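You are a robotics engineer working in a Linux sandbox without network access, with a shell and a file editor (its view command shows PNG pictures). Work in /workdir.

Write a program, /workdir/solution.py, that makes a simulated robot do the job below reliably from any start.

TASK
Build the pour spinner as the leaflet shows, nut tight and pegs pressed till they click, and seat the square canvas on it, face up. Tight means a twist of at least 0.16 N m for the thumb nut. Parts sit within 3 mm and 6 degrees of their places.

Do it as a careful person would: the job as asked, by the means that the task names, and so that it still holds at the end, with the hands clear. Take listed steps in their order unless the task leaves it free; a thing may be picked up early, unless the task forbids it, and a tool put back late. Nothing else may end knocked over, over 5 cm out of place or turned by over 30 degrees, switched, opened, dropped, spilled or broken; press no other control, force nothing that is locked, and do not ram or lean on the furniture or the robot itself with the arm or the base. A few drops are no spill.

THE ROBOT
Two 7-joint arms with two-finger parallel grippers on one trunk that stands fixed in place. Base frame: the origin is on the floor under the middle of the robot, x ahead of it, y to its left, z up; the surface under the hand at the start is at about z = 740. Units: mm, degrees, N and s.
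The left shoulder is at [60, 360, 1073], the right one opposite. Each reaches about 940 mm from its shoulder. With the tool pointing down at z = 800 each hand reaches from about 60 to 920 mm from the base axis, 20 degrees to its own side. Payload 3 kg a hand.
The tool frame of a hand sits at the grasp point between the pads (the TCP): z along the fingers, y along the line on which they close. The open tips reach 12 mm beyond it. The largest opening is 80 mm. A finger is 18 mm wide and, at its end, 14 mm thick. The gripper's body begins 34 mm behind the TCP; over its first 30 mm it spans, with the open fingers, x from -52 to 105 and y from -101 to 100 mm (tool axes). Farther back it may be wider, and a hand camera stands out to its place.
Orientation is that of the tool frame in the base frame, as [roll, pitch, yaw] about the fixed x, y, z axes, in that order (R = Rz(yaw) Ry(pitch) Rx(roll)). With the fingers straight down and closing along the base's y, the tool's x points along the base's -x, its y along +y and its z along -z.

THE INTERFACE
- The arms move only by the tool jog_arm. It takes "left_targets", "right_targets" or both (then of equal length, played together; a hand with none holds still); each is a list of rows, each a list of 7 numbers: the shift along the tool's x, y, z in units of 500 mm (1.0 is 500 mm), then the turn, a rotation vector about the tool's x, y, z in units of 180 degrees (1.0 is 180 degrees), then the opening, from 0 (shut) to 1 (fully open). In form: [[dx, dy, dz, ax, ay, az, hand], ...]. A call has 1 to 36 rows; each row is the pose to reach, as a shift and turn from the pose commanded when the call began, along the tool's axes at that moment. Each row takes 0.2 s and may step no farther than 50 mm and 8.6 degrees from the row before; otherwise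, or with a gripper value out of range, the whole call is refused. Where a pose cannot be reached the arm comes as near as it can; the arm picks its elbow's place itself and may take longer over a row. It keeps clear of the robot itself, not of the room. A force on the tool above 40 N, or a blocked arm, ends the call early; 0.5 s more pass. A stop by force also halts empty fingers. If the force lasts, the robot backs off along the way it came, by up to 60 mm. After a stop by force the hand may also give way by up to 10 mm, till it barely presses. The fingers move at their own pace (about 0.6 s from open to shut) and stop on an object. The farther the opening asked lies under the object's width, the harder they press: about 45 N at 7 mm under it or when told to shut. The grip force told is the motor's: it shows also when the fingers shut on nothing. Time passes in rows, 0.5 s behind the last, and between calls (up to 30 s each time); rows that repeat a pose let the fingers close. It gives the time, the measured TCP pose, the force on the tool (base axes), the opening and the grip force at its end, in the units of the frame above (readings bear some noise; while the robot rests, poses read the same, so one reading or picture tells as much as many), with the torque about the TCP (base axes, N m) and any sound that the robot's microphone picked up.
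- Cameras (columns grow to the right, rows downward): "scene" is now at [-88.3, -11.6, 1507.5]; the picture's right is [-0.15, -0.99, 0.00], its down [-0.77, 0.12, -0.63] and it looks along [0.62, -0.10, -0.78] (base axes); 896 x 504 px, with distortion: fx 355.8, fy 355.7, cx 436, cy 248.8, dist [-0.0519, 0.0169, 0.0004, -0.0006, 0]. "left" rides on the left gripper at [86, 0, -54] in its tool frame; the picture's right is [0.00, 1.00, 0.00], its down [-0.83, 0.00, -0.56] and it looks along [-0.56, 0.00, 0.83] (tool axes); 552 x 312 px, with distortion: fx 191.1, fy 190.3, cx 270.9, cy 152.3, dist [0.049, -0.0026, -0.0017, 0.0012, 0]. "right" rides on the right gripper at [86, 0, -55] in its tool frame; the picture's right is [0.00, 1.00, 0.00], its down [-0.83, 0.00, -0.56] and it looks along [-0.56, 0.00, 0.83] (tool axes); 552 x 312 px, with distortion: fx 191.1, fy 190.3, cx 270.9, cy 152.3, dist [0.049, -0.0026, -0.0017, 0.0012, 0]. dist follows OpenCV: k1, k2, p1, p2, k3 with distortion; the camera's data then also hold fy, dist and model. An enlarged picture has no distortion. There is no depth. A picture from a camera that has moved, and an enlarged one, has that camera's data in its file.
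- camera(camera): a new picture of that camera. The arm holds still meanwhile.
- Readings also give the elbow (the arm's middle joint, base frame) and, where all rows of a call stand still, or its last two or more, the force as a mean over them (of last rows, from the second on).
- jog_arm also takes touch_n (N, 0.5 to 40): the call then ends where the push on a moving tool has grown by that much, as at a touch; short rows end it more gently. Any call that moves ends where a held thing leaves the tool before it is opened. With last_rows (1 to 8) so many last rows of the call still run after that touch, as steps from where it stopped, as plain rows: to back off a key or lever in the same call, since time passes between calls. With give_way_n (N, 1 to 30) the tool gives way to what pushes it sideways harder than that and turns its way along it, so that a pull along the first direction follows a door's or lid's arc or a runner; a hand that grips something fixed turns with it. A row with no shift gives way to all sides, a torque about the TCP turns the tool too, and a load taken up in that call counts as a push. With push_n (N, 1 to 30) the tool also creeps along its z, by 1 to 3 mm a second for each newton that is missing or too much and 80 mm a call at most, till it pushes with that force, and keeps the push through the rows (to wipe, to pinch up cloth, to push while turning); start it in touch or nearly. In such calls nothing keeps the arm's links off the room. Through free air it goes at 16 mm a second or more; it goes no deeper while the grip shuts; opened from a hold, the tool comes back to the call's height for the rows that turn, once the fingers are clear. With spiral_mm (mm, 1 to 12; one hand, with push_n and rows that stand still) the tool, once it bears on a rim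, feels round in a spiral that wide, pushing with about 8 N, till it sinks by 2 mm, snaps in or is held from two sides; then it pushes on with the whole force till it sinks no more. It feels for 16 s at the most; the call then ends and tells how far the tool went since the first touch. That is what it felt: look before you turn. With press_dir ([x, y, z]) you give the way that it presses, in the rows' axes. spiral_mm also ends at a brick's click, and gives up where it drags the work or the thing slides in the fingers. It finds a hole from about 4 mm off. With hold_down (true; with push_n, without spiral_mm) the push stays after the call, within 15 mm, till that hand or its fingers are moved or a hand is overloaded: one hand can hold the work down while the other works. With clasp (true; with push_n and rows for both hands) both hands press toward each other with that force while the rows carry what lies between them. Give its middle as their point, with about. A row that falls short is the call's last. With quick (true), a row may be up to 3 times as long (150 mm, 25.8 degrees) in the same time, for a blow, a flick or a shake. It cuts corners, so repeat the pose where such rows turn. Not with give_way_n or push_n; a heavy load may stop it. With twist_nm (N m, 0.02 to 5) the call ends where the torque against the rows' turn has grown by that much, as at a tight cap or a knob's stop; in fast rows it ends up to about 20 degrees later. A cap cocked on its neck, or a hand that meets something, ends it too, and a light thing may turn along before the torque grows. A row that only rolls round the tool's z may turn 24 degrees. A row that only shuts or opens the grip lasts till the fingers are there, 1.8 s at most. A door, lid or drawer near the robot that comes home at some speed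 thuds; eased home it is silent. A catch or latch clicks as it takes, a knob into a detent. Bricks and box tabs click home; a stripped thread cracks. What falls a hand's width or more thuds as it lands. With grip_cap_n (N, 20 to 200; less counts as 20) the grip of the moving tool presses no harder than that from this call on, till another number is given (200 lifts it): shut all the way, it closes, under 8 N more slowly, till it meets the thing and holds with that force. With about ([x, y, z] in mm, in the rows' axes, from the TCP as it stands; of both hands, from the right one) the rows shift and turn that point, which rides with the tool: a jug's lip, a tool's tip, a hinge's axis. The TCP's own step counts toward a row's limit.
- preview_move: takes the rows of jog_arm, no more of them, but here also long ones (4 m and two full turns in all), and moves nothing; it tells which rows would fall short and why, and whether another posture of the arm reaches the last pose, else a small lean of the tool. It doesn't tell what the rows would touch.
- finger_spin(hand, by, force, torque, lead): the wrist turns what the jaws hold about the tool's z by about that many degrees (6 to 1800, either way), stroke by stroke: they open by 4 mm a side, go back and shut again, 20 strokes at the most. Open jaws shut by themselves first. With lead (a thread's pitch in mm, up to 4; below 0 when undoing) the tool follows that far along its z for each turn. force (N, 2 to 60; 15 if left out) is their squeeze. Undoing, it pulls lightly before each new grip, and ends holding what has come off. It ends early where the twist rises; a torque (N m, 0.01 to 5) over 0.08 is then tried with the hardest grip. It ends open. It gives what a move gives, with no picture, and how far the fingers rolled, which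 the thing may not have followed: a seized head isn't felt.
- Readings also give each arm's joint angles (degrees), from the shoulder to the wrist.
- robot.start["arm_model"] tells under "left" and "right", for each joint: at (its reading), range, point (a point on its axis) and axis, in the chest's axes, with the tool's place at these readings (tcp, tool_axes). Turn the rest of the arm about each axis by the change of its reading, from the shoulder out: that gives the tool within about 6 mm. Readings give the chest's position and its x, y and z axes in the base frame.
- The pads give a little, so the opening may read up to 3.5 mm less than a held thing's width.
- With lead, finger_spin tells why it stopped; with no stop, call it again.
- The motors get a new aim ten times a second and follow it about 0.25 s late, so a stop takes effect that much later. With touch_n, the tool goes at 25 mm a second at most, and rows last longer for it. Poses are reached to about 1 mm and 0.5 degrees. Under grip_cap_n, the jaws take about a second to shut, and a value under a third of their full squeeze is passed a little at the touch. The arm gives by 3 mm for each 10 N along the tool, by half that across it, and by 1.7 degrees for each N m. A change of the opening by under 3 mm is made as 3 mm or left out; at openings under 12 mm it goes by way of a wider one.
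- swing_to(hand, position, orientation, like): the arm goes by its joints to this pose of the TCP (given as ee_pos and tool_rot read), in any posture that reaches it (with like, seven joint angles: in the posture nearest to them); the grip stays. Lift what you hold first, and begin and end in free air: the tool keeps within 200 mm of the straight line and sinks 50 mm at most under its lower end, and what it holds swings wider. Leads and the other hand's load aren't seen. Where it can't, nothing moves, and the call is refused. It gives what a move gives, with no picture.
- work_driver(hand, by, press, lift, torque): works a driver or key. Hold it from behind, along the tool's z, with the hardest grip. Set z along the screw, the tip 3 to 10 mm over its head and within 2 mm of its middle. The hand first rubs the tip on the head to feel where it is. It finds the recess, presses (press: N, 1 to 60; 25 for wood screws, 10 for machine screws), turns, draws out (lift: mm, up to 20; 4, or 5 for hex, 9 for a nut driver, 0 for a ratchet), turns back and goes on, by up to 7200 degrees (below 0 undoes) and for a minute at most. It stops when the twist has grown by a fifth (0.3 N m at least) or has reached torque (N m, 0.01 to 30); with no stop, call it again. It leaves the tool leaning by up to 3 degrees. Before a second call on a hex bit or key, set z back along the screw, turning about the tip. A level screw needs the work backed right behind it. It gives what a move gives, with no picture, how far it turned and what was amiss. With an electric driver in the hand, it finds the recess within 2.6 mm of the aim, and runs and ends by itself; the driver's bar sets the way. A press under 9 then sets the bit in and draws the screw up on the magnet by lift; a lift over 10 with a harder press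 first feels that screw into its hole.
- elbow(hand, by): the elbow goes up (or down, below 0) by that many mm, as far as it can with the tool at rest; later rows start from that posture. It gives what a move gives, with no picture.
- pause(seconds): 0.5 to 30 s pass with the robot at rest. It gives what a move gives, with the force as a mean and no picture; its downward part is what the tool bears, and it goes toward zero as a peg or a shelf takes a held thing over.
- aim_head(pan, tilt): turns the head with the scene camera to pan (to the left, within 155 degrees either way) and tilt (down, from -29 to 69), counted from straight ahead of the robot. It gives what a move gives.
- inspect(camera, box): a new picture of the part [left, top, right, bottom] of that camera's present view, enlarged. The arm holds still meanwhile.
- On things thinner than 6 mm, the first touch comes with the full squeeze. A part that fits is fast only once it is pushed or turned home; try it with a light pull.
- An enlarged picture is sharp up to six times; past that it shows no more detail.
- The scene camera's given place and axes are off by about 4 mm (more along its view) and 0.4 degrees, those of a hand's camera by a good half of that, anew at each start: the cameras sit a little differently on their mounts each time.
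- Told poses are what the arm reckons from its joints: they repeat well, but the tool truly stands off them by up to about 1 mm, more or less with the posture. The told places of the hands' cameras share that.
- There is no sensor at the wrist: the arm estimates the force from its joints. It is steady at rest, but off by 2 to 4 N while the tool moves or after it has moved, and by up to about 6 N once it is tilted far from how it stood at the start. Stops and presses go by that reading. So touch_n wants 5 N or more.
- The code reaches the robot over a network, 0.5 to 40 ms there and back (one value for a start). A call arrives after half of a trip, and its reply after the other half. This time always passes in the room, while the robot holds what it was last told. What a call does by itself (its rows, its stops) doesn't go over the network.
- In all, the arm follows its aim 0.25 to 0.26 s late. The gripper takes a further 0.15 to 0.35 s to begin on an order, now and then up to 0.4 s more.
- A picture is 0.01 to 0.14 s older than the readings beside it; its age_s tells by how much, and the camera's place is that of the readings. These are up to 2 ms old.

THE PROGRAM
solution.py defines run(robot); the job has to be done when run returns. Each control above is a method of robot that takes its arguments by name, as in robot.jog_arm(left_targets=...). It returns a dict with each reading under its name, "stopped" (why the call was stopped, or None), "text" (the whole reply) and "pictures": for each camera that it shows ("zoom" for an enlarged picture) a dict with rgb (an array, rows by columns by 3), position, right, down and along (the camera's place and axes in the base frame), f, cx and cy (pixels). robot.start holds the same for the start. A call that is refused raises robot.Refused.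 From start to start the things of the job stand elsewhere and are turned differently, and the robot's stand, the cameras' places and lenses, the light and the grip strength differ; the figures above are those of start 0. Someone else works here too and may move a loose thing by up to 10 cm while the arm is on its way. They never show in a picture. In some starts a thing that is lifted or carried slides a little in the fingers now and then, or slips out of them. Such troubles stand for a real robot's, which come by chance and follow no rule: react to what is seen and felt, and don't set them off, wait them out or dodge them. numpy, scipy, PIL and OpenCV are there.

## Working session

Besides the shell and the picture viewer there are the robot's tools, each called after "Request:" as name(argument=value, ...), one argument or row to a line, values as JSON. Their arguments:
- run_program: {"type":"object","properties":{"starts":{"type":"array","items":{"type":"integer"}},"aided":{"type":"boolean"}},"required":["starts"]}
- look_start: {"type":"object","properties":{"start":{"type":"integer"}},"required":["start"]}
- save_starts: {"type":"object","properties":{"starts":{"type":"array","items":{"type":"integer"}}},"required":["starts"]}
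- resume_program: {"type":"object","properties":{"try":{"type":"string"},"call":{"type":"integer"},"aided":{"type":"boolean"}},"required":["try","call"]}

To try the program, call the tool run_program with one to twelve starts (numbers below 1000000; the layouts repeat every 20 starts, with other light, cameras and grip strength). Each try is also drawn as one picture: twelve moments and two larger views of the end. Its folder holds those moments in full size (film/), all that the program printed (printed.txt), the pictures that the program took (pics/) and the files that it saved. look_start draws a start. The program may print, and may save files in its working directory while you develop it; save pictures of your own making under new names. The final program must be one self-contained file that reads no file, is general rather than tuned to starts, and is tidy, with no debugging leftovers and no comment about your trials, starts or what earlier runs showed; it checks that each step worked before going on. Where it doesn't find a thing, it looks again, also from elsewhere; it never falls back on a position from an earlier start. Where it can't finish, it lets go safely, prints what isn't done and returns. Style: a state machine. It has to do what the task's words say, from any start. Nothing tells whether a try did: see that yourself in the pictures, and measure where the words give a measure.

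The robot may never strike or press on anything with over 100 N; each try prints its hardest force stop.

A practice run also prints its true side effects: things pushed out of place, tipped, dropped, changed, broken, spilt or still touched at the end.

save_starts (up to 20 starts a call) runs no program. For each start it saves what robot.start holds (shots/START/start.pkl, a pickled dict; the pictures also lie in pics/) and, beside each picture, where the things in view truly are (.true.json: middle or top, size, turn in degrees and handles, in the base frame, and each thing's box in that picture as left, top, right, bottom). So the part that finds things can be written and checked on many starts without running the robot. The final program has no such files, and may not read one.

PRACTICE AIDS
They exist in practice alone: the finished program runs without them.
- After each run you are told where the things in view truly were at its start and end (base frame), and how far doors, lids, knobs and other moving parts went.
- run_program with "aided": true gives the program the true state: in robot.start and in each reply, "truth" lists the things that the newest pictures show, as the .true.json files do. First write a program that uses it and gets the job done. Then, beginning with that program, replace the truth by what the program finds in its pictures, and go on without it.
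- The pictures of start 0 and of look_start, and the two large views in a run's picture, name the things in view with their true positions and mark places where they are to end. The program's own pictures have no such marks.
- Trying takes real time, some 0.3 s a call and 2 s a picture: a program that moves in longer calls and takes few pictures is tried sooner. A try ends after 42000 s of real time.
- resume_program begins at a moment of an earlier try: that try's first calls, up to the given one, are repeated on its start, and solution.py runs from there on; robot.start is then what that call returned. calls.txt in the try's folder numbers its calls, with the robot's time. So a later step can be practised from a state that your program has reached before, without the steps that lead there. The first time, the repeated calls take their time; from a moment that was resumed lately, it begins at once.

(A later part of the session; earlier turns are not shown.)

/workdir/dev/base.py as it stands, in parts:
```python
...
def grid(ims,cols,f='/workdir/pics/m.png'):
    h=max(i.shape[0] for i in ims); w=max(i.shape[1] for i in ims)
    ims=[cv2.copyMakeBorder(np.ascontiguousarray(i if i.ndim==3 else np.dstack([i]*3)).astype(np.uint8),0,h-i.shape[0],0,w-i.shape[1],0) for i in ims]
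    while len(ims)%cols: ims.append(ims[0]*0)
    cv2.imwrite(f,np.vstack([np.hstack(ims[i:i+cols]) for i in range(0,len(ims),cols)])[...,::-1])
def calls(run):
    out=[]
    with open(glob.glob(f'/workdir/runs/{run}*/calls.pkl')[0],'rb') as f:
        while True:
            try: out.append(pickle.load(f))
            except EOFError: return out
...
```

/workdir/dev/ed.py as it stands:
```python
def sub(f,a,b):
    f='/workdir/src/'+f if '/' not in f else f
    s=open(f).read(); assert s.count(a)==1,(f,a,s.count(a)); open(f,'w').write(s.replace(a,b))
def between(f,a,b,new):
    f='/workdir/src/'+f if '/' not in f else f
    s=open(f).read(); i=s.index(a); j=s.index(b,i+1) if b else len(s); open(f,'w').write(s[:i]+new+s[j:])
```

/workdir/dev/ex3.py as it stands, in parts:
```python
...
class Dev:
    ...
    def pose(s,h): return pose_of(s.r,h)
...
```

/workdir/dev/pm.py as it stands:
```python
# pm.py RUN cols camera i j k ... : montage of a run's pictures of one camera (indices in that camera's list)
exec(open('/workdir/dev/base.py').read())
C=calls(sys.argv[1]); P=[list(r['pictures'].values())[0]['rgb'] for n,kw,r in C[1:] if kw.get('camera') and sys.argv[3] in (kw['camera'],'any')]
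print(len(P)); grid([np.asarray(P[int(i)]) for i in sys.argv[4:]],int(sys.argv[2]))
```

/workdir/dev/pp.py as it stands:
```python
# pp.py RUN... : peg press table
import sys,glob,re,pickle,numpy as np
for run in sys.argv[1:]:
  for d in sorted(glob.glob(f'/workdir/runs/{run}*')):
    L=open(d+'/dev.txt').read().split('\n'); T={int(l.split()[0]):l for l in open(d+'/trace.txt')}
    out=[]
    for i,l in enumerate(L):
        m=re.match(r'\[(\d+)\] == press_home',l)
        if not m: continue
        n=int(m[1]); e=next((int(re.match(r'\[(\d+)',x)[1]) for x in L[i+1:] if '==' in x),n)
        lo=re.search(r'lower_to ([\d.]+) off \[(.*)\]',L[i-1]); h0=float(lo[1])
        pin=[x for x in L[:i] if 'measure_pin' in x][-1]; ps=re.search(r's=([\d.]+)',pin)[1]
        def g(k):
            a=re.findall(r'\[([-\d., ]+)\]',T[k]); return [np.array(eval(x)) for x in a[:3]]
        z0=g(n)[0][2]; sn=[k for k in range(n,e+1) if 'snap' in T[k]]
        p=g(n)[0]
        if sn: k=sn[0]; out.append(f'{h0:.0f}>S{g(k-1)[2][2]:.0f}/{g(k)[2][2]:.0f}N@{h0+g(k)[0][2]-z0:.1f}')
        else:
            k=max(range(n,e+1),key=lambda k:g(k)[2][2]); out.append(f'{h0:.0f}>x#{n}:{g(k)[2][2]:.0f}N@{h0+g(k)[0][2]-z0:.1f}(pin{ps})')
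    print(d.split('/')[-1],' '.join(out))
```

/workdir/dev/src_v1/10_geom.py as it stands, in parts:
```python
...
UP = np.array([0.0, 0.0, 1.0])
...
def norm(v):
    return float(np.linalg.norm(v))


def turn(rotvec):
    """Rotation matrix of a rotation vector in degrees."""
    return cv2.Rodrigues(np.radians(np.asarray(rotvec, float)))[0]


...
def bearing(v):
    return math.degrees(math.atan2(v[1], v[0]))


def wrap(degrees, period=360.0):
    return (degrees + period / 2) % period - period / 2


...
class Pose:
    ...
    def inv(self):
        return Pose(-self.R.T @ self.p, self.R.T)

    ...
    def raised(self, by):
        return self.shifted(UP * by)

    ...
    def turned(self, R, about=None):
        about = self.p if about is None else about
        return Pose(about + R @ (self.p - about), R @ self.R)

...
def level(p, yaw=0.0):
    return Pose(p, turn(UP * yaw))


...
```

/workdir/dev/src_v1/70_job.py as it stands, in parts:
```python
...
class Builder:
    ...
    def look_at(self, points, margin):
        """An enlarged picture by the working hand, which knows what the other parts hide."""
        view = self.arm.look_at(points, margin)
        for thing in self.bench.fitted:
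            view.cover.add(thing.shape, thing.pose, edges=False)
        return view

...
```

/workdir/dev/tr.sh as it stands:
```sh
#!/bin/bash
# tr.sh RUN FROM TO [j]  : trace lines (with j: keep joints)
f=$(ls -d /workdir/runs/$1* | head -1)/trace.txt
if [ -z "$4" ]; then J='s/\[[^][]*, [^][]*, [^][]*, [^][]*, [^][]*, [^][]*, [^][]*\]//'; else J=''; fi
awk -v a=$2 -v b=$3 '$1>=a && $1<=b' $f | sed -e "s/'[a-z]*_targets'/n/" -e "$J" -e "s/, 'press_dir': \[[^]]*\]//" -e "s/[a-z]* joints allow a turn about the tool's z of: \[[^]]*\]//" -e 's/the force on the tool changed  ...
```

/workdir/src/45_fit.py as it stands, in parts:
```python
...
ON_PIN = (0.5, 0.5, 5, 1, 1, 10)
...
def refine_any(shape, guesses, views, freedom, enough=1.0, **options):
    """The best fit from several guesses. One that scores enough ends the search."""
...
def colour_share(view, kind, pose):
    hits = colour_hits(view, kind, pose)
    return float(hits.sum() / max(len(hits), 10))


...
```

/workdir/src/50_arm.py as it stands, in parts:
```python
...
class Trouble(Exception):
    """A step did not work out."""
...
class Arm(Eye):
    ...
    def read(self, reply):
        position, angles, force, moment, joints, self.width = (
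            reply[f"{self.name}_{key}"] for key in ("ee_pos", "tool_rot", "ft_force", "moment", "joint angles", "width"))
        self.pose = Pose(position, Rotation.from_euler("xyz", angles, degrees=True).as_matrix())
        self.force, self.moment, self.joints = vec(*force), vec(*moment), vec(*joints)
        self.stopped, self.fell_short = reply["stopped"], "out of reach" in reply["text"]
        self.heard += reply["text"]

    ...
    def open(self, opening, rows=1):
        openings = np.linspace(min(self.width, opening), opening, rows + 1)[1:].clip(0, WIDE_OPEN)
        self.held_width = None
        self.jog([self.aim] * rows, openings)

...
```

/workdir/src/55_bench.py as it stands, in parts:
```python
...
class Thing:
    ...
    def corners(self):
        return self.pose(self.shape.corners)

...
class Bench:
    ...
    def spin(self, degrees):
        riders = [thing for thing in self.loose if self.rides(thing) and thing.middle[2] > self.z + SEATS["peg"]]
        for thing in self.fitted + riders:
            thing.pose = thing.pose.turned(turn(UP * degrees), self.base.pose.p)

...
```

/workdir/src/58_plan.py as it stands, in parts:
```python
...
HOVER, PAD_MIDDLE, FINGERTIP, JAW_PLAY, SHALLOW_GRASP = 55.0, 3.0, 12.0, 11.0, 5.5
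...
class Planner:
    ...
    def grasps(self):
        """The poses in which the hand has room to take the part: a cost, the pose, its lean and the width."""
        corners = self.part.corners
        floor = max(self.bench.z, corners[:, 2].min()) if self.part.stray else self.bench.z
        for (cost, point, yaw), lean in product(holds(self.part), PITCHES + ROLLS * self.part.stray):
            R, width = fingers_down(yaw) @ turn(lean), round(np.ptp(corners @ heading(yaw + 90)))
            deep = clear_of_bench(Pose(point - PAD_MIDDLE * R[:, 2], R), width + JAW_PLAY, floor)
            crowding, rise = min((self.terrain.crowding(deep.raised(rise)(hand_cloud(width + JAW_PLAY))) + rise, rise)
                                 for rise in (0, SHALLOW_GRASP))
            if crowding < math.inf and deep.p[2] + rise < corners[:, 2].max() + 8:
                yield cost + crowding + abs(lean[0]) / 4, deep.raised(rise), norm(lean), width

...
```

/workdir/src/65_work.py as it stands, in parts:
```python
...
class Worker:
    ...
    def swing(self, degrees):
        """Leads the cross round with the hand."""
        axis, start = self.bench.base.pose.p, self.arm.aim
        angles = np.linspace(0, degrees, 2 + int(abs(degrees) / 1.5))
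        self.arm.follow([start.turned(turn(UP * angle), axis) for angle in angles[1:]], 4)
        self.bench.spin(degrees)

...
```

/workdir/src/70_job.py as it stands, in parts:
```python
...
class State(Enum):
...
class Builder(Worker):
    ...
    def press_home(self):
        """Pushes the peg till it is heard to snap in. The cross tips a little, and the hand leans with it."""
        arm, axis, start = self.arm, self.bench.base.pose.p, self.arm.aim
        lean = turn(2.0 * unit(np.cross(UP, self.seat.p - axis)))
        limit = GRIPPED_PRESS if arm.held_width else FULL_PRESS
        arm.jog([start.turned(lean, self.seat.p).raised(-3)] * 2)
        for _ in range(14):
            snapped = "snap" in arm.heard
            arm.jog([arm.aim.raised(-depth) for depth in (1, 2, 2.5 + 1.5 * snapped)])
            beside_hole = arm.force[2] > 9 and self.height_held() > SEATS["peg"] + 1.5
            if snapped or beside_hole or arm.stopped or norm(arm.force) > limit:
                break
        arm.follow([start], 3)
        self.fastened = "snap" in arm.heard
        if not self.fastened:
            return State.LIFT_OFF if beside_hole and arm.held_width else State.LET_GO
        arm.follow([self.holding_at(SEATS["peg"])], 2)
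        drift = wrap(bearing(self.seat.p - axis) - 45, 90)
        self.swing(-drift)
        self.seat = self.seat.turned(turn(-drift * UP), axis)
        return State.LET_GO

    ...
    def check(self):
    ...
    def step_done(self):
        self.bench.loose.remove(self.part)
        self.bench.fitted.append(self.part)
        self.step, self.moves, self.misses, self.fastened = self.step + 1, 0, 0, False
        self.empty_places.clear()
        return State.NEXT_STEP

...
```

```bash
cd /workdir && python3 dev/sm.py 020; python3 dev/pp.py 020; cut -c1-200 runs/020_start20/dev.txt | head -150
```

```text
start20  peg:pc,FAST283.pc,!301rX311c,!329rX339c,!357rX367c,agdagoi.pc,aX428aROOM443ag!456rSagdagdagoi.pc, canv:TAKESEATCHECF
     {'check peg': 0.13, 'find_flat base': 0.03, 'measure_spinner base': 0.48, 'measure_cross ': 0.55, 'fit peg': 0.42} []
[270] == press_home peg 
[279] == let_go peg 
[282] == check peg 
[283]    refine_any check peg s=0.65 [546.5  -28.82 809.04] rv[-0.2  0.2 30.6]
[283] == refasten peg 
[287]    home_in miss [-0.    0.28 -0.16]
[288]    lower_to 67.1 off [-0.22  0.07]
[288] == press_home peg 
[297] == let_go peg 
[300] == check peg 
[301]    refine_any check peg s=0.19 [547.61 -27.71 806.58] rv[  0.   -0.1 134.4]
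[301] TROUBLE the peg does not sit on its pin
[301] == recover peg 
[305] == review peg 
[309]    refine_any find_flat base s=0.44 [608.69 -89.81 739.79] rv[ 0. -0. -0.]
[310]    refine_any measure_spinner base s=0.55 [609.31 -89.5  739.82] rv[ 0. -0.  0.]
[311]    refine_any measure_cross  s=0.57 [610.65 -89.69 739.86] rv[ 0.3 -0.8  3.5]
[311]    refine measure_cross  s=0.56 at [611.4 -89.6 739.2] d=[ 0.74  0.07 -0.64] r=[ 0.3 -1.   0.2]
[311] == examine peg 
[326]    clumps [[544.0, -34.0, 823.0], [532.0, -36.0, 771.0], [537.0, -21.0, 756.0], [548.0, -34.0, 742.0]]
[326]    refine_any fit peg s=0.86 [543.52 -32.77 808.27] rv[  -2.6    2.9 -158.2]
[326]    refine_any fit peg s=0.86 [543.52 -32.77 808.27] rv[  -2.6    2.9 -158.2]
[326]    refine_any fit peg s=0.48 [537.55 -37.22 735.91] rv[ -8.4  20.2 148.8]
[326]    refine_any fit peg s=0.47 [536.64 -42.03 735.07] rv[ -4.6  21.8 148.4]
[328] cpu 12.9
[328] == check peg 
[329]    refine_any check peg s=0.17 [544.05 -30.83 807.79] rv[  -0.    -0.  -158.2]
[329] TROUBLE the peg does not sit on its pin
[329] == recover peg 
[333] == review peg 
[337]    refine_any find_flat base s=0.51 [608.71 -89.98 739.79] rv[ 0. -0. -0.]
[338]    refine_any measure_spinner base s=0.50 [609.31 -89.72 739.81] rv[ 0. -0. -0.]
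[339]    refine_any measure_cross  s=0.56 [610.4  -89.63 739.93] rv[ 0.4 -0.5 -0.8]
[339]    refine measure_cross  s=0.55 at [610.6 -89.5 739.7] d=[ 0.25  0.08 -0.24] r=[ 0.4 -0.5 -0.1]
[339] == examine peg 
[354]    clumps [[544.0, -34.0, 823.0], [532.0, -37.0, 770.0], [539.0, -22.0, 755.0]]
[354]    refine_any fit peg s=0.86 [543.52 -32.78 808.15] rv[  3.4  -1.  135.5]
[354]    refine_any fit peg s=0.86 [543.52 -32.78 808.15] rv[  3.4  -0.9 135.5]
[354]    refine_any fit peg s=0.42 [537.36 -37.15 735.44] rv[-11.9   9.1  67. ]
[354]    refine_any fit peg s=0.48 [536.67 -42.   734.36] rv[-13.1   9.5  66.9]
[356] cpu 13.5
[356] == check peg 
[357]    refine_any check peg s=0.13 [545.03 -29.69 811.56] rv[ -0.    0.  135.6]
[357] TROUBLE the peg does not sit on its pin
[357] == recover peg 
[361] == review peg 
[365]    refine_any find_flat base s=0.48 [608.24 -89.99 739.79] rv[-0. -0. -0.]
[366]    refine_any measure_spinner base s=0.52 [609.05 -89.78 739.8 ] rv[ 0. -0.  0.]
[367]    refine_any measure_cross  s=0.56 [610.1  -89.61 739.88] rv[ 0.5 -0.3  1.9]
[367]    refine measure_cross  s=0.56 at [610.2 -89.5 739.7] d=[ 0.13  0.08 -0.13] r=[ 0.6 -0.4  0. ]
[367] == examine peg 
[382]    clumps [[544.0, -33.0, 823.0], [531.0, -36.0, 770.0], [548.0, -33.0, 742.0]]
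[382]    refine_any fit peg s=0.85 [543.48 -32.74 808.22] rv[  -2.8    2.8 -161. ]
[382]    refine_any fit peg s=0.84 [543.47 -32.74 808.22] rv[  -2.8    2.8 -161. ]
[382]    refine_any fit peg s=0.42 [536.6  -35.74 739.65] rv[-7.1 10.  68.4]
[382]    refine_any fit peg s=0.44 [536.34 -39.6  741.37] rv[-9.4 10.9 68.5]
[384] cpu 12.8
[384] == check peg 
[385]    refine_any check peg s=0.70 [542.98 -32.15 807.06] rv[  -0.1    0.1 -161. ]
[385] == next_step peg 
[385]    choose None
[385]    choose right cost 5.5 [ 460. -342.  756.] yaw 36 lean 24 release [437.  33. 757.]
[385] == approach peg [ 469.86 -334.85  751.77] rv[ 106.8   34.5 -106.8]
[385]    choose right cost 5.5 [ 460. -342.  756.] yaw 36 lean 24 release [437.  33. 757.]
[388]    find_parts peg 0.97 [ 461. -343.  752.] t90
[388]    refine_any locate peg s=0.98 [ 473.   -334.81  751.96] rv[ 107.1   34.1 -107.1]
[388]    choose right cost 4.5 [ 463. -342.  756.] yaw 35 lean 24 release [437.  33. 757.]
[388] == grasp peg [ 473.   -334.81  751.96] rv[ 107.1   34.1 -107.1]
[392] == set_down peg 
[397] == next_step peg 
[397]    choose None
[397]    choose right cost 0.1 [437.  33. 754.] yaw 95 lean 0 direct
[397] == approach peg [437.18  32.79 739.78] rv[  -0.    -0.  -100.2]
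[397]    choose right cost 0.1 [437.  33. 754.] yaw 95 lean 0 direct
[400]    find_parts peg 0.96 [438.  31. 754.] t0
[400]    refine_any locate peg s=0.95 [437.86  31.09 739.81] rv[-0.  0.  0.]
[400]    choose right cost 0.1 [438.  31. 754.] yaw 105 lean 0 direct
[400] == grasp peg [437.86  31.09 739.81] rv[-0.  0.  0.]
[404] == offer peg 
[407]    refine_any measure_cross  s=0.72 [610.33 -90.69 740.05] rv[-0.8 -0.6 -1.8]
[407]    refine measure_cross  s=0.72 at [610.8 -91.6 740.4] d=[ 0.51 -0.91  0.36] r=[-1.  -0.8 -0.4]
[410]    refine measure_grip peg s=0.91 at [ 550.4 -154.   840. ] d=[0.83 0.8  0.  ] r=[-0.  0.  0.]
[410]    measure_grip True [-0.84 -0.05 13.79] rv[ 142.8 -109.6   -0. ]
[410]    refine measure_pin orange arm s=0.85 at [610.8 -89.4 791.8] d=[0.91 0.45 0.  ] r=[-0.  0. -0.]
[410] == insert peg 
[413]    home_in miss [ 0.01  0.2  -0.44]
[414]    lower_to 72.0 off [0.28 0.64]
[414] == press_home peg 
[424] == let_go peg 
[427] == check peg 
[428]    refine_any check peg s=0.80 [ 548.11 -152.08  808.69] rv[ -0.    0.2 -60.3]
[428] == next_step peg 
[428]    choose None
[428] == approach peg [537.49 -24.68 751.77] rv[ 75.   65.4 -75. ]
[428]    choose None
[428] == examine peg 
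[443]    clumps [[538.0, -34.0, 752.0]]
[443]    refine_any fit peg s=0.89 [539.18 -24.26 751.61] rv[ 87.   34.5 -46.7]
[443]    refine_any fit peg s=0.89 [539.18 -24.25 751.61] rv[ 87.1  34.5 -46.7]
[443] cpu 8.2
[443] == next_step peg 
[443]    choose None
[443] == approach peg [539.18 -24.25 751.61] rv[ 87.1  34.5 -46.7]
[443]    choose None
[443] == make_room peg 
[450] == approach peg [539.18 -24.25 751.61] rv[ 87.1  34.5 -46.7]
[450]    choose right cost 20.8 [537. -35. 767.] yaw 60 lean 24 release [435.  32. 767.]
[453] == grasp peg [539.18 -24.25 751.61] rv[ 87.1  34.5 -46.7]
[456] TROUBLE the fingers did not close on the part
[456] == recover peg 
[460] == review peg 
[463]    refine_any find_flat base s=0.03 [542.94 115.78 739.78] rv[ 0.  0. -0.]
[464]    refine_any measure_spinner base s=0.48 [609.45 -89.96 739.8 ] rv[0. 0. 0.]
[465]    refine_any measure_cross  s=0.74 [608.82 -88.89 739.09] rv[0.9 0.4 2.1]
[465]    refine measure_cross  s=0.74 at [608.6 -88.7 739.7] d=[-0.21  0.18  0.58] r=[0.9 0.3 0.1]
[465] == search peg 
[470]    find_parts peg 0.89 [541. -43. 752.] t90
[470] == next_step peg 
[470]    choose right cost 27.3 [539. -42. 762.] yaw 149 lean 47 release [434.  29. 762.]
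[470] == approach peg [548.02 -30.56 751.77] rv[ 91.1  52.  -91.1]
[470]    choose right cost 27.3 [539. -42. 762.] yaw 149 lean 47 release [434.  29. 762.]
[474]    find_parts peg 0.97 [542. -42. 752.] t90
[474]    refine_any locate peg s=0.98 [549.51 -29.82 751.81] rv[ 90.8  52.3 -90.8]
[474]    choose right cost 27.4 [541. -41. 762.] yaw 150 lean 38 release [434.  29. 762.]
[474] == grasp peg [549.51 -29.82 751.81] rv[ 90.8  52.3 -90.8]
[478] == set_down peg 
[483] == next_step peg 
[483]    choose left cost 6.1 [437.  29. 756.] yaw -120 lean 47 release [438.  32. 757.]
[483] == approach peg [443.33  40.74 751.68] rv[ 90.8  52.1 -90.9]
[483]    choose left cost 6.1 [437.  29. 756.] yaw -120 lean 47 release [438.  32. 757.]
[490]    find_parts peg 0.93 [436.  28. 752.] t90
[490]    refine_any locate peg s=0.90 [443.56  40.67 751.67] rv[ 90.7  52.1 -90.8]
[490]    choose left cost 3.0 [437.  29. 756.] yaw -120 lean 47 release [438.  32. 757.]
[490] == grasp peg [443.56  40.67 751.67] rv[ 90.7  52.1 -90.8]
[494] == set_down peg 
[499] == next_step peg 
[499]    choose right cost 1.3 [437.  30. 754.] yaw 0 lean 0 direct
[499] == approach peg [437.32  30.47 739.78] rv[  -0.    -0.  -119.8]
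[499]    choose right cost 1.3 [437.  30. 754.] yaw 0 lean 0 direct
[506]    find_parts peg 0.93 [437.  27. 754.] t0
[506]    refine_any locate peg s=0.88 [436.63  27.3  739.83] rv[  -0.     0.  -119.8]
[506]    choose right cost 0.0 [437.  27. 754.] yaw 0 lean 0 direct
[506] == grasp peg [436.63  27.3  739.83] rv[  -0.     0.  -119.8]
[510] == offer peg 
[513]    refine_any measure_cross  s=0.72 [609.95 -90.34 740.63] rv[-0.3 -0.7 -0.8]
[513]    refine measure_cross  s=0.72 at [610.1 -90.8 740.9] d=[ 0.17 -0.47  0.28] r=[-0.4 -0.7 -0. ]
[516]    refine measure_grip peg s=0.86 at [ 626.8 -175.1  839.5] d=[-0.35  1.27  0.01] r=[-0. -0. -0.]
[516]    measure_grip True [-0.34 -0.1  14.07] rv[155.9 -90.   -0. ]
[516]    refine measure_pin blue arm s=0.92 at [608.7 -88.8 791.8] d=[-1.19  1.1   0.  ] r=[-0. -0.  0.]
[516] == insert peg Traceback (most recent call last):
  File "/workdir/dev/pp.py", line 11, in <module>
    lo=re.search(r'lower_to ([\d.]+) off \[(.*)\]',L[i-1]); h0=float(lo[1])
                                                                     ~~^^^
TypeError: 'NoneType' object is not subscriptable
```

```bash
cd /workdir && cut -c1-200 runs/020_start20/dev.txt | tail -n +151; W=250 dev/tr.sh 020 270 312; ls runs/020_start20
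```

```text
[521]    home_in miss [-0.31  0.28 -0.45]
[522]    lower_to 68.7 off [ 0.89 -0.53]
[522] == press_home peg 
[531] == let_go peg 
[534] == check peg 
[535]    refine_any check peg s=0.81 [ 671.5  -151.77  808.6 ] rv[ 0.  -0.1 15.7]
[535] == next_step peg 
[535] == take_canvas canvas 
[539]    refine_any find_flat base s=0.57 [608.69 -89.85 739.78] rv[-0. -0.  0.]
[540]    refine_any measure_spinner base s=0.58 [609.24 -89.61 739.78] rv[0. 0. 0.]
[541]    refine_any measure_cross  s=0.62 [610.76 -90.66 739.41] rv[-0.3 -1.1 -1.1]
[541]    refine measure_cross  s=0.60 at [611.2 -90.9 739.1] d=[ 0.44 -0.22 -0.31] r=[-0.4 -1.1  0. ]
[544]    refine_any measure_canvas canvas s=0.99 [ 628.74 -331.79  774.77] rv[ 0.   0.  -2.8]
[544]    plan_scoop right cost 0.5 yaw 87 along 9.0 [ 615. -420.  799.] dip 36.5 [ 617. -388.  799.] dip 36.5 [ 616. -400.  824.] dip 20.0
[547]    refine take_canvas  s=0.54 at [607.  -91.3 739.8] d=[-2.89 -1.43  0.03] r=[ 0.  -0.  -0.7]
[552] == seat_canvas canvas 
[552]    plan_scoop right cost 0.0 yaw 90 along 9.0 [ 600. -193.  862.] dip 11.0 [ 600. -161.  862.] dip 11.0 [ 600. -166.  860.] dip 9.0
[556]    refine_any lay_canvas canvas s=0.82 [610.99 -85.98 860.66] rv[-7.6  6.7 89.6]
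[562] == check_canvas canvas 
[565]    refine_any measure_canvas canvas s=0.99 [609.52 -90.46 828.82] rv[-0.2  0.2 89. ]
[565] == next_step canvas 
[565] == finish canvas 
271 605.0 jog r {n: 2} [546.7,-28.5,821.6] [-179.7,-2.0,-44.2] [1.8,-0.2,5.1] 23.5 24.2 
272 606.2 jog r {n: 3} [546.8,-28.5,819.9] [-179.6,-2.0,-44.2] [-0.4,0.7,6.7] 23.5 23.9 
273 607.3 jog r {n: 3} [546.8,-28.3,818.7] [-179.5,-2.0,-44.1] [0.9,-1.3,10.2] 23.5 24.2 
274 608.5 jog r {n: 3} [547.7,-27.6,818.0] [-179.5,-2.1,-44.2] [1.3,-1.6,13.4] 23.5 24.2 
275 609.6 jog r {n: 3} [547.8,-27.4,817.0] [-179.4,-2.1,-44.1] [-0.5,0.1,14.8] 23.5 24.7 
276 610.8 jog r {n: 3} [548.0,-26.9,816.3] [-179.3,-2.2,-44.2] [-0.2,-0.1,17.9] 23.5 24.0 
277 611.9 jog r {n: 3} [548.2,-26.7,815.1] [-179.2,-2.3,-44.2] [-0.6,0.1,21.1] 23.5 23.6 
278 613.0 jog r {n: 3} [548.4,-26.4,814.6] [-179.2,-2.4,-44.3] [-1.0,-1.3,28.9] 23.5 24.1 
279 615.0 jog r {n: 7} [547.1,-29.6,823.1] [-179.7,-0.1,-44.4] [1.4,-0.5,1.6] 23.5 24.6 
280 616.0 jog r {n: 1} [547.0,-29.5,822.1] [-179.9,0.1,-44.4] [1.1,1.2,-2.0] 34.7 0.1 
281 617.1 jog r {n: 3} [547.3,-30.1,873.7] [-179.9,0.1,-44.4] [1.7,-1.8,-2.1] 34.7 0.0 
282 618.2 pause r {seconds: 0.5} [547.3,-29.9,874.6] [-179.9,0.1,-44.4] [1.2,0.1,-0.2] 34.7 0.2 
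283 None inspect r {camera: right,box: [203,125,339,202]} 
284 620.0 jog r {n: 3} [546.7,-28.6,865.7] [-179.9,0.2,-44.4] [2.3,0.9,0.3] 12.6 0.0 
285 621.1 pause r {seconds: 0.5} [546.8,-28.9,865.8] [-179.9,0.1,-44.4] [2.0,0.6,0.3] 12.6 0.1 
286 621.8 jog r {n: 1} [546.3,-29.0,861.0] [-179.9,0.1,-44.4] [0.7,-0.3,0.0] 12.6 0.0 
287 624.2 jog r {n: 9} [546.3,-29.1,855.2] [-179.9,0.1,-44.4] [1.8,-0.7,-1.6] 12.6 0.1 
288 626.1 jog r {n: 7,touch_n: 6} [546.3,-28.8,838.9] [-179.9,0.1,-44.4] [0.4,0.3,0.7] 12.6 0.1 
289 627.1 jog r {n: 2} [545.5,-27.5,836.7] [-179.8,-1.9,-44.4] [-0.3,0.9,3.6] 12.6 0.0 
290 628.2 jog r {n: 3} [545.2,-27.6,835.4] [-179.7,-1.9,-44.4] [-0.9,0.6,6.7] 12.6 0.0 
291 629.4 jog r {n: 3} [545.6,-27.1,834.7] [-179.7,-2.0,-44.5] [-0.5,-0.2,8.6] 12.6 0.1 
292 630.5 jog r {n: 3} [546.2,-26.5,833.9] [-179.6,-2.0,-44.5] [-1.1,0.2,12.2] 12.6 0.0 
293 631.7 jog r {n: 3} [546.2,-26.8,832.4] [-179.5,-2.1,-44.4] [0.1,-0.5,14.1] 12.6 0.0 | heard: snap
294 632.8 jog r {n: 3} [546.4,-25.9,831.5] [-179.4,-2.3,-44.4] [0.0,-0.6,21.1] 12.6 0.0 
295 634.6 jog r {n: 6} [546.3,-28.9,838.4] [-179.9,0.0,-44.7] [0.7,-1.0,-0.6] 12.6 0.0 
296 635.3 jog r {n: 1} [546.3,-28.7,839.6] [-179.9,0.0,-44.7] [1.1,-0.9,0.2] 12.6 0.1 
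297 636.1 jog r {n: 1} [547.7,-27.5,839.7] [-179.9,0.0,-45.6] [0.3,-2.0,-0.4] 12.6 0.1 
298 637.2 jog r {n: 1} [547.6,-27.4,839.7] [-179.9,0.0,-45.6] [0.2,-2.0,-0.2] 34.7 0.1 
299 638.2 jog r {n: 2} [547.3,-27.2,874.8] [-179.9,0.0,-45.6] [1.4,0.3,-0.1] 34.7 0.0 
300 639.2 pause r {seconds: 0.5} [547.3,-27.3,874.4] [-179.9,0.0,-45.6] [1.4,0.3,-0.3] 34.7 0.1 
301 None inspect r {camera: right,box: [203,123,340,200]} 
302 640.5 jog r {n: 1} [547.3,-27.3,874.5] [-179.9,0.0,-45.6] [1.2,0.3,-0.4] 38.6 0.0 
303 641.5 pause r {seconds: 0.5} [547.3,-27.3,874.5] [-179.9,0.0,-45.6] [1.3,0.4,-0.4] 38.6 0.0 
304 642.3 jog r {n: 1,touch_n: 12} [547.4,-27.7,876.8] [-179.9,0.0,-45.6] [1.3,-0.1,-1.0] 38.6 0.0 
305 643.0 jog r {n: 1} [547.3,-27.6,876.6] [-179.9,0.0,-45.6] [1.3,0.0,-0.9] 38.6 0.1 
306 647.0 jog r {n: 17} [579.1,-80.0,915.3] [175.5,-11.9,-158.6] [-0.2,1.5,-0.7] 80.1 0.1 
307 648.4 jog r {n: 4} [585.8,-89.9,920.2] [-180.0,-15.1,179.8] [0.4,0.6,0.3] 80.1 0.1 
308 649.4 pause r {seconds: 0.5} [585.8,-89.9,920.0] [-180.0,-15.1,179.8] [-0.2,0.1,-0.1] 80.1 0.0 
309 None camera r {camera: right} 
310 None inspect r {camera: right,box: [128,71,415,233]} 
311 None inspect r {camera: right,box: [98,72,445,268]} 
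312 657.8 jog r {n: 10} [536.6,-20.6,901.7] [180.0,0.0,124.1] [0.5,0.3,0.2] 80.1 0.1 
calls.pkl
calls.txt
ck.pkl
dev.txt
film
film.png
pics
printed.txt
solution.py
trace.txt
```

```bash
cd /workdir && cat > dev/b1.py <<'E'
exec(open('/workdir/dev/base.py').read())
C=calls('020'); off=270
for n in (283,301,311,339,367,385,465,541):
    name,kw,r=C[n-off]
    print(n,name,[(t['name'][:14],t['centre'],t.get('yaw'),{k:v for k,v in t.items() if k not in('name','centre','yaw','box','size')}) for t in r['truth'] if any(s in t['name'] for s in('arm','peg','hub'))][:5])
grid([np.asarray(C[n-off][2]['pictures']['zoom']['rgb']) for n in (283,301,311,339)],2)
E
python3 dev/b1.py | cut -c1-600
```

```text
283 inspect [('slotted hub', [610.0, -91.0, 790.0], 136.0, {'tilt': 0, 'foot_top_z': [776.0, 805.0]}), ('blue spinner a', [609.0, -90.0, 805.0], 136.0, {'tilt': 0, 'foot_top_z': [792.0, 818.0]}), ('orange spinner', [610.0, -91.0, 805.0], -134.0, {'tilt': 0, 'foot_top_z': [792.0, 818.0]}), ('canvas peg', [671.0, -28.0, 823.0], 79.0, {'tilt': 1, 'foot_top_z': [808.0, 838.0]}), ('canvas peg', [548.0, -30.0, 825.0], -146.0, {'tilt': 7, 'foot_top_z': [809.0, 841.0]})]
301 inspect [('slotted hub', [610.0, -90.0, 790.0], 138.0, {'tilt': 0, 'foot_top_z': [776.0, 805.0]}), ('blue spinner a', [610.0, -90.0, 805.0], 139.0, {'tilt': 0, 'foot_top_z': [792.0, 818.0]}), ('orange spinner', [610.0, -90.0, 805.0], -133.0, {'tilt': 0, 'foot_top_z': [792.0, 818.0]}), ('canvas peg', [670.0, -26.0, 823.0], 81.0, {'tilt': 1, 'foot_top_z': [808.0, 838.0]}), ('canvas peg', [544.0, -33.0, 823.0], -142.0, {'tilt': 2, 'foot_top_z': [808.0, 838.0]})]
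311 inspect [('slotted hub', [610.0, -90.0, 790.0], 138.0, {'tilt': 0, 'foot_top_z': [776.0, 805.0]}), ('blue spinner a', [610.0, -90.0, 805.0], 139.0, {'tilt': 0, 'foot_top_z': [792.0, 818.0]}), ('orange spinner', [610.0, -90.0, 805.0], -133.0, {'tilt': 0, 'foot_top_z': [792.0, 818.0]}), ('canvas peg', [670.0, -26.0, 823.0], 81.0, {'tilt': 1, 'foot_top_z': [808.0, 838.0]}), ('canvas peg', [544.0, -33.0, 823.0], -142.0, {'tilt': 2, 'foot_top_z': [808.0, 838.0]})]
339 inspect [('slotted hub', [610.0, -90.0, 790.0], 138.0, {'tilt': 0, 'foot_top_z': [776.0, 805.0]}), ('blue spinner a', [610.0, -90.0, 805.0], 139.0, {'tilt': 0, 'foot_top_z': [792.0, 818.0]}), ('orange spinner', [610.0, -90.0, 805.0], -133.0, {'tilt': 0, 'foot_top_z': [792.0, 818.0]}), ('canvas peg', [670.0, -26.0, 823.0], 81.0, {'tilt': 1, 'foot_top_z': [808.0, 838.0]}), ('canvas peg', [544.0, -33.0, 823.0], -142.0, {'tilt': 2, 'foot_top_z': [808.0, 838.0]})]
367 inspect [('slotted hub', [610.0, -90.0, 790.0], 138.0, {'tilt': 0, 'foot_top_z': [776.0, 805.0]}), ('blue spinner a', [610.0, -90.0, 805.0], 139.0, {'tilt': 0, 'foot_top_z': [792.0, 818.0]}), ('orange spinner', [610.0, -90.0, 805.0], -133.0, {'tilt': 0, 'foot_top_z': [792.0, 818.0]}), ('canvas peg', [670.0, -26.0, 823.0], 81.0, {'tilt': 1, 'foot_top_z': [808.0, 838.0]}), ('canvas peg', [544.0, -33.0, 823.0], -142.0, {'tilt': 2, 'foot_top_z': [808.0, 838.0]})]
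385 inspect [('slotted hub', [610.0, -90.0, 790.0], 138.0, {'tilt': 0, 'foot_top_z': [776.0, 805.0]}), ('blue spinner a', [610.0, -90.0, 805.0], 139.0, {'tilt': 0, 'foot_top_z': [792.0, 818.0]}), ('orange spinner', [610.0, -90.0, 805.0], -133.0, {'tilt': 0, 'foot_top_z': [792.0, 818.0]}), ('canvas peg', [670.0, -26.0, 823.0], 81.0, {'tilt': 1, 'foot_top_z': [808.0, 838.0]}), ('canvas peg', [544.0, -33.0, 823.0], -142.0, {'tilt': 2, 'foot_top_z': [808.0, 838.0]})]
465 inspect [('slotted hub', [609.0, -90.0, 790.0], 102.0, {'tilt': 0, 'foot_top_z': [776.0, 805.0]}), ('blue spinner a', [609.0, -90.0, 805.0], 101.0, {'tilt': 0, 'foot_top_z': [792.0, 818.0]}), ('orange spinner', [609.0, -90.0, 805.0], -167.0, {'tilt': 0, 'foot_top_z': [792.0, 818.0]}), ('canvas peg', [695.0, -70.0, 823.0], 46.0, {'tilt': 1, 'foot_top_z': [808.0, 838.0]}), ('canvas peg', [592.0, -4.0, 823.0], -179.0, {'tilt': 1, 'foot_top_z': [808.0, 838.0]})]
541 inspect [('slotted hub', [609.0, -90.0, 790.0], 134.0, {'tilt': 0, 'foot_top_z': [776.0, 805.0]}), ('blue spinner a', [610.0, -90.0, 805.0], 135.0, {'tilt': 0, 'foot_top_z': [792.0, 818.0]}), ('orange spinner', [610.0, -90.0, 805.0], -136.0, {'tilt': 0, 'foot_top_z': [792.0, 818.0]}), ('canvas peg', [673.0, -30.0, 823.0], 77.0, {'tilt': 0, 'foot_top_z': [808.0, 837.0]}), ('canvas peg', [548.0, -28.0, 823.0], -146.0, {'tilt': 1, 'foot_top_z': [808.0, 838.0]})]
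```

View /workdir/pics/m.png

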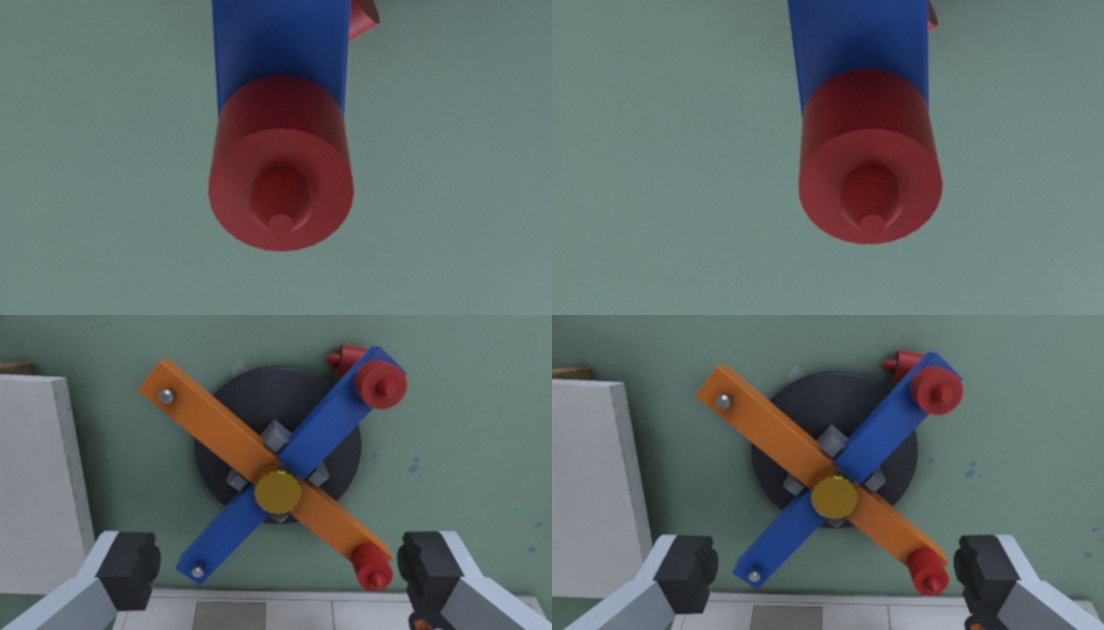

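```bash
cd /workdir && cat > /tmp/e.py <<'E'
exec(open('/workdir/dev/ed.py').read())
between('70_job.py','    def check(self):','    def refasten','''    def check(self):
        """Looks whether the part sits on its pin, and how high. The spinner may have swung meanwhile."""
        part, axis = self.part, self.bench.base.pose.p
        seat = level(self.seat.p, part.pose.yaw)
        view = self.look_at(seat(part.shape.corners), 12)
        guesses = [seat.turned(turn(UP * swung), axis).raised(rise)
                   for rise, swung in product(range(0, 16, 3), (0, -2, 2, -4, 4, -6, 6))]
        fit = refine_any(part.shape, guesses, [view], ON_PIN, enough=0.7)
        if part.kind == "peg" and fit.score > 0.5:
            self.follow_swing(wrap(bearing(fit.pose.p - axis) - bearing(seat.p - axis)))
        offset = fit.pose.p - self.seat.p
        if fit.score < 0.5 or norm(offset[:2]) > 2.5 or colour_share(view, part.kind, fit.pose) < 0.5:
            raise Trouble(f"the {part.kind} does not sit on its pin")
        part.pose, home = level(fit.pose.p, fit.pose.yaw), offset[2] < 2.5
        if part.kind in FASTENERS and not (home and self.fastened):
            return State.REFASTEN
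        if not home:
            part.stray = True
            return State.APPROACH
        part.pose = level(self.seat.p, fit.pose.yaw)
        return self.step_done()

    def follow_swing(self, degrees):
        self.bench.spin(degrees)
        self.seat = self.seat.turned(turn(UP * degrees), self.bench.base.pose.p)

''')
E
python3 /tmp/e.py; sed -i 's/lo=re.search(r.lower_to (\[\\d.\]+) off \\\[(.\*)\\\].,L\[i-1\]); h0=float(lo\[1\])/lo=re.search(r"lower_to ([\\d.]+) off",L[i-1]); h0=float(lo[1]) if lo else 68/; s/pin=\[x for x in L\[:i\] if .measure_pin. in x\]\[-1\]/pin=(["s=0"]+[x for x in L[:i] if "measure_pin" in x])[-1]/' dev/pp.py; python3 dev/pp.py 020; W=220 dev/tr.sh 020 443 460; python3 dev/pm.py 020 3 right -22 -21 -20 -19 -18 -17
```

```text
443 None inspect r {camera: right,box: [164,85,379,207]} 
444 894.6 jog r {n: 13} [648.9,-128.8,844.8] [-179.9,-0.1,-45.3] [2.0,-0.4,0.2] 35.0 0.0 
445 895.6 pause r {seconds: 0.5} [648.8,-128.7,845.0] [-179.9,-0.1,-45.2] [2.1,-0.3,0.1] 35.0 0.1 
446 898.0 jog r {n: 9,touch_n: 6} [648.8,-129.1,809.8] [-179.9,-0.1,-45.2] [1.2,0.3,1.0] 35.0 0.0 
447 899.7 jog r {n: 4} [648.7,-129.1,809.7] [179.8,0.3,-45.2] [0.7,1.9,-0.1] 26.9 0.2 
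448 905.1 jog r {n: 24} [619.1,-144.2,810.0] [-179.9,0.2,-80.1] [0.1,0.3,-0.1] 26.9 0.1 
449 906.1 pause r {seconds: 0.5} [618.9,-144.4,809.6] [-180.0,0.2,-80.1] [0.1,-0.2,0.1] 26.9 0.0 
450 907.3 jog r {n: 3} [618.7,-144.6,863.7] [-180.0,0.2,-80.1] [1.6,0.2,-0.9] 26.9 0.0 
451 910.3 jog r {n: 9} [536.9,-34.0,821.3] [-156.0,0.1,-120.6] [2.2,-0.2,2.7] 40.9 0.0 
452 911.3 pause r {seconds: 0.5} [536.8,-34.3,821.4] [-156.1,0.0,-120.5] [1.9,0.4,2.3] 40.9 0.0 
453 None inspect r {camera: right,box: [227,109,389,201]} 
454 912.6 jog r {n: 3} [536.5,-34.8,798.2] [-156.1,0.0,-120.5] [0.5,-1.0,-0.4] 40.9 0.1 
455 915.3 jog r {n: 11,touch_n: 8} [536.3,-34.6,766.5] [-156.1,0.0,-120.5] [0.4,-0.2,0.9] 40.9 0.1 
456 916.5 jog r {n: 1} [535.5,-32.0,772.7] [-156.0,0.3,-120.4] [-2.5,1.1,15.6] 0.0 14.4 
457 918.2 jog r {n: 1} [535.2,-31.7,772.5] [-155.9,0.3,-120.4] [2.6,0.4,2.7] 4.2 0.5 
458 919.2 pause r {seconds: 0.5} [535.2,-31.7,772.5] [-155.9,0.3,-120.4] [2.6,0.3,2.6] 4.2 0.6 
459 920.0 jog r {n: 1,touch_n: 12} [535.2,-31.6,772.5] [-156.0,0.0,-120.2] [0.6,3.2,10.7] 4.2 0.7 
460 921.7 jog r {n: 6} [536.4,-34.0,869.1] [-156.2,-0.2,-120.3] [2.4,-0.4,1.2] 3.9 0.0 
54Traceback (most recent call last):
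  File "/workdir/dev/pp.py", line 15, in <module>
    z0=g(n)[0][2]; sn=[k for k in range(n,e+1) if 'snap' in T[k]]
       ~^^^
  File "/workdir/dev/pp.py", line 14, in g
    a=re.findall(r'\[([-\d., ]+)\]',T[k]); return [np.array(eval(x)) for x in a[:3]]
                                    ~^^^
KeyError: 270
```

View /workdir/pics/m.png

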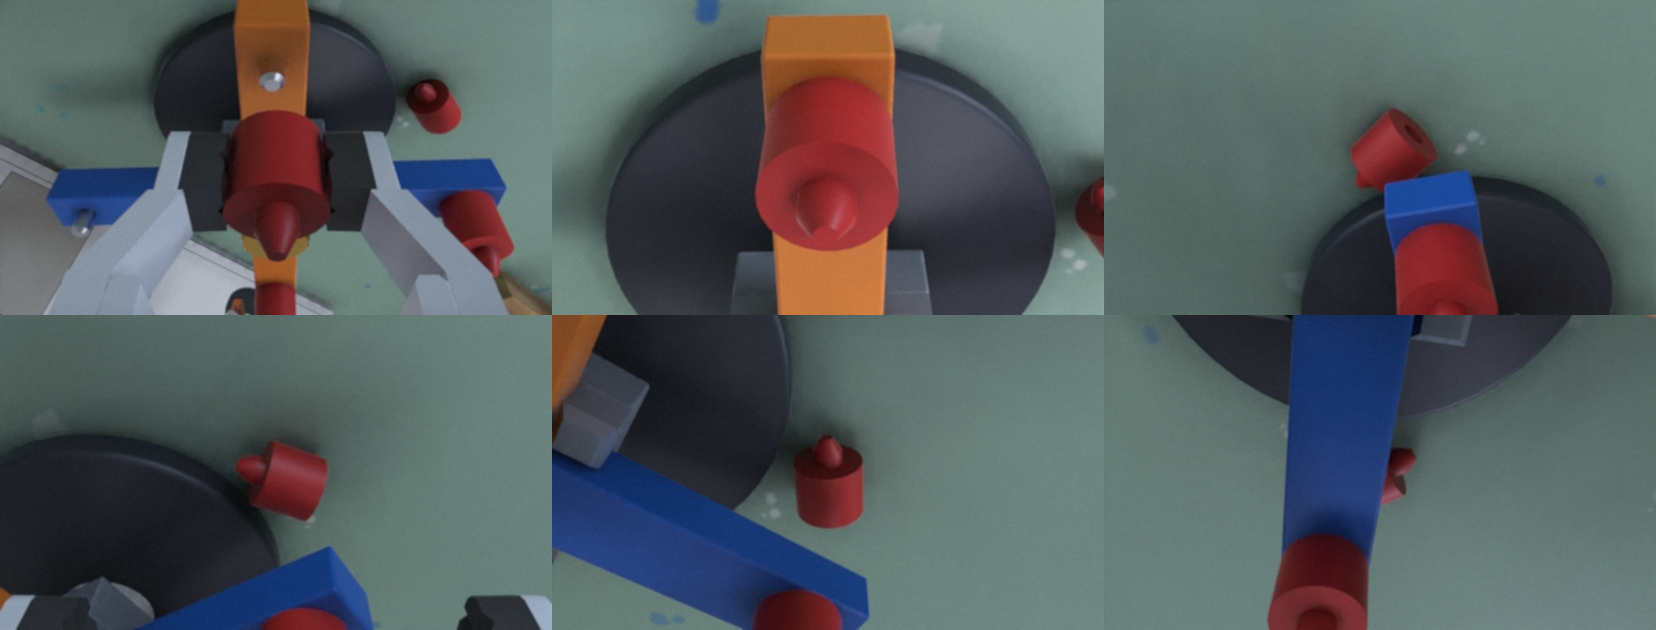

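```bash
cd /workdir && grep -n "follow_swing" src/70_job.py && cat > /tmp/e.py <<'E'
exec(open('/workdir/dev/ed.py').read())
sub('58_plan.py','''            if crowding < math.inf and deep.p[2] + rise < corners[:, 2].max() + 8:
''','''            if crowding < math.inf and deep.raised(rise).inv()(point)[2] < FINGERTIP - 2:
''')
sub('70_job.py','''        drift = wrap(bearing(self.seat.p - axis) - 45, 90)
        self.swing(-drift)
        self.seat = self.seat.turned(turn(-drift * UP), axis)
''','''        self.swing(-wrap(bearing(self.seat.p - axis) - 45, 90))
''')
between('70_job.py','    def follow_swing','    def refasten','')
sub('65_work.py','''        self.bench.spin(degrees)

''','''        self.follow_swing(degrees)

    def follow_swing(self, degrees):
        self.bench.spin(degrees)
        self.seat = self.seat.turned(turn(UP * degrees), self.bench.base.pose.p)

''')
E
python3 /tmp/e.py; python3 dev/build.py
```

```text
282:            self.follow_swing(wrap(bearing(fit.pose.p - axis) - bearing(seat.p - axis)))
295:    def follow_swing(self, degrees):
```

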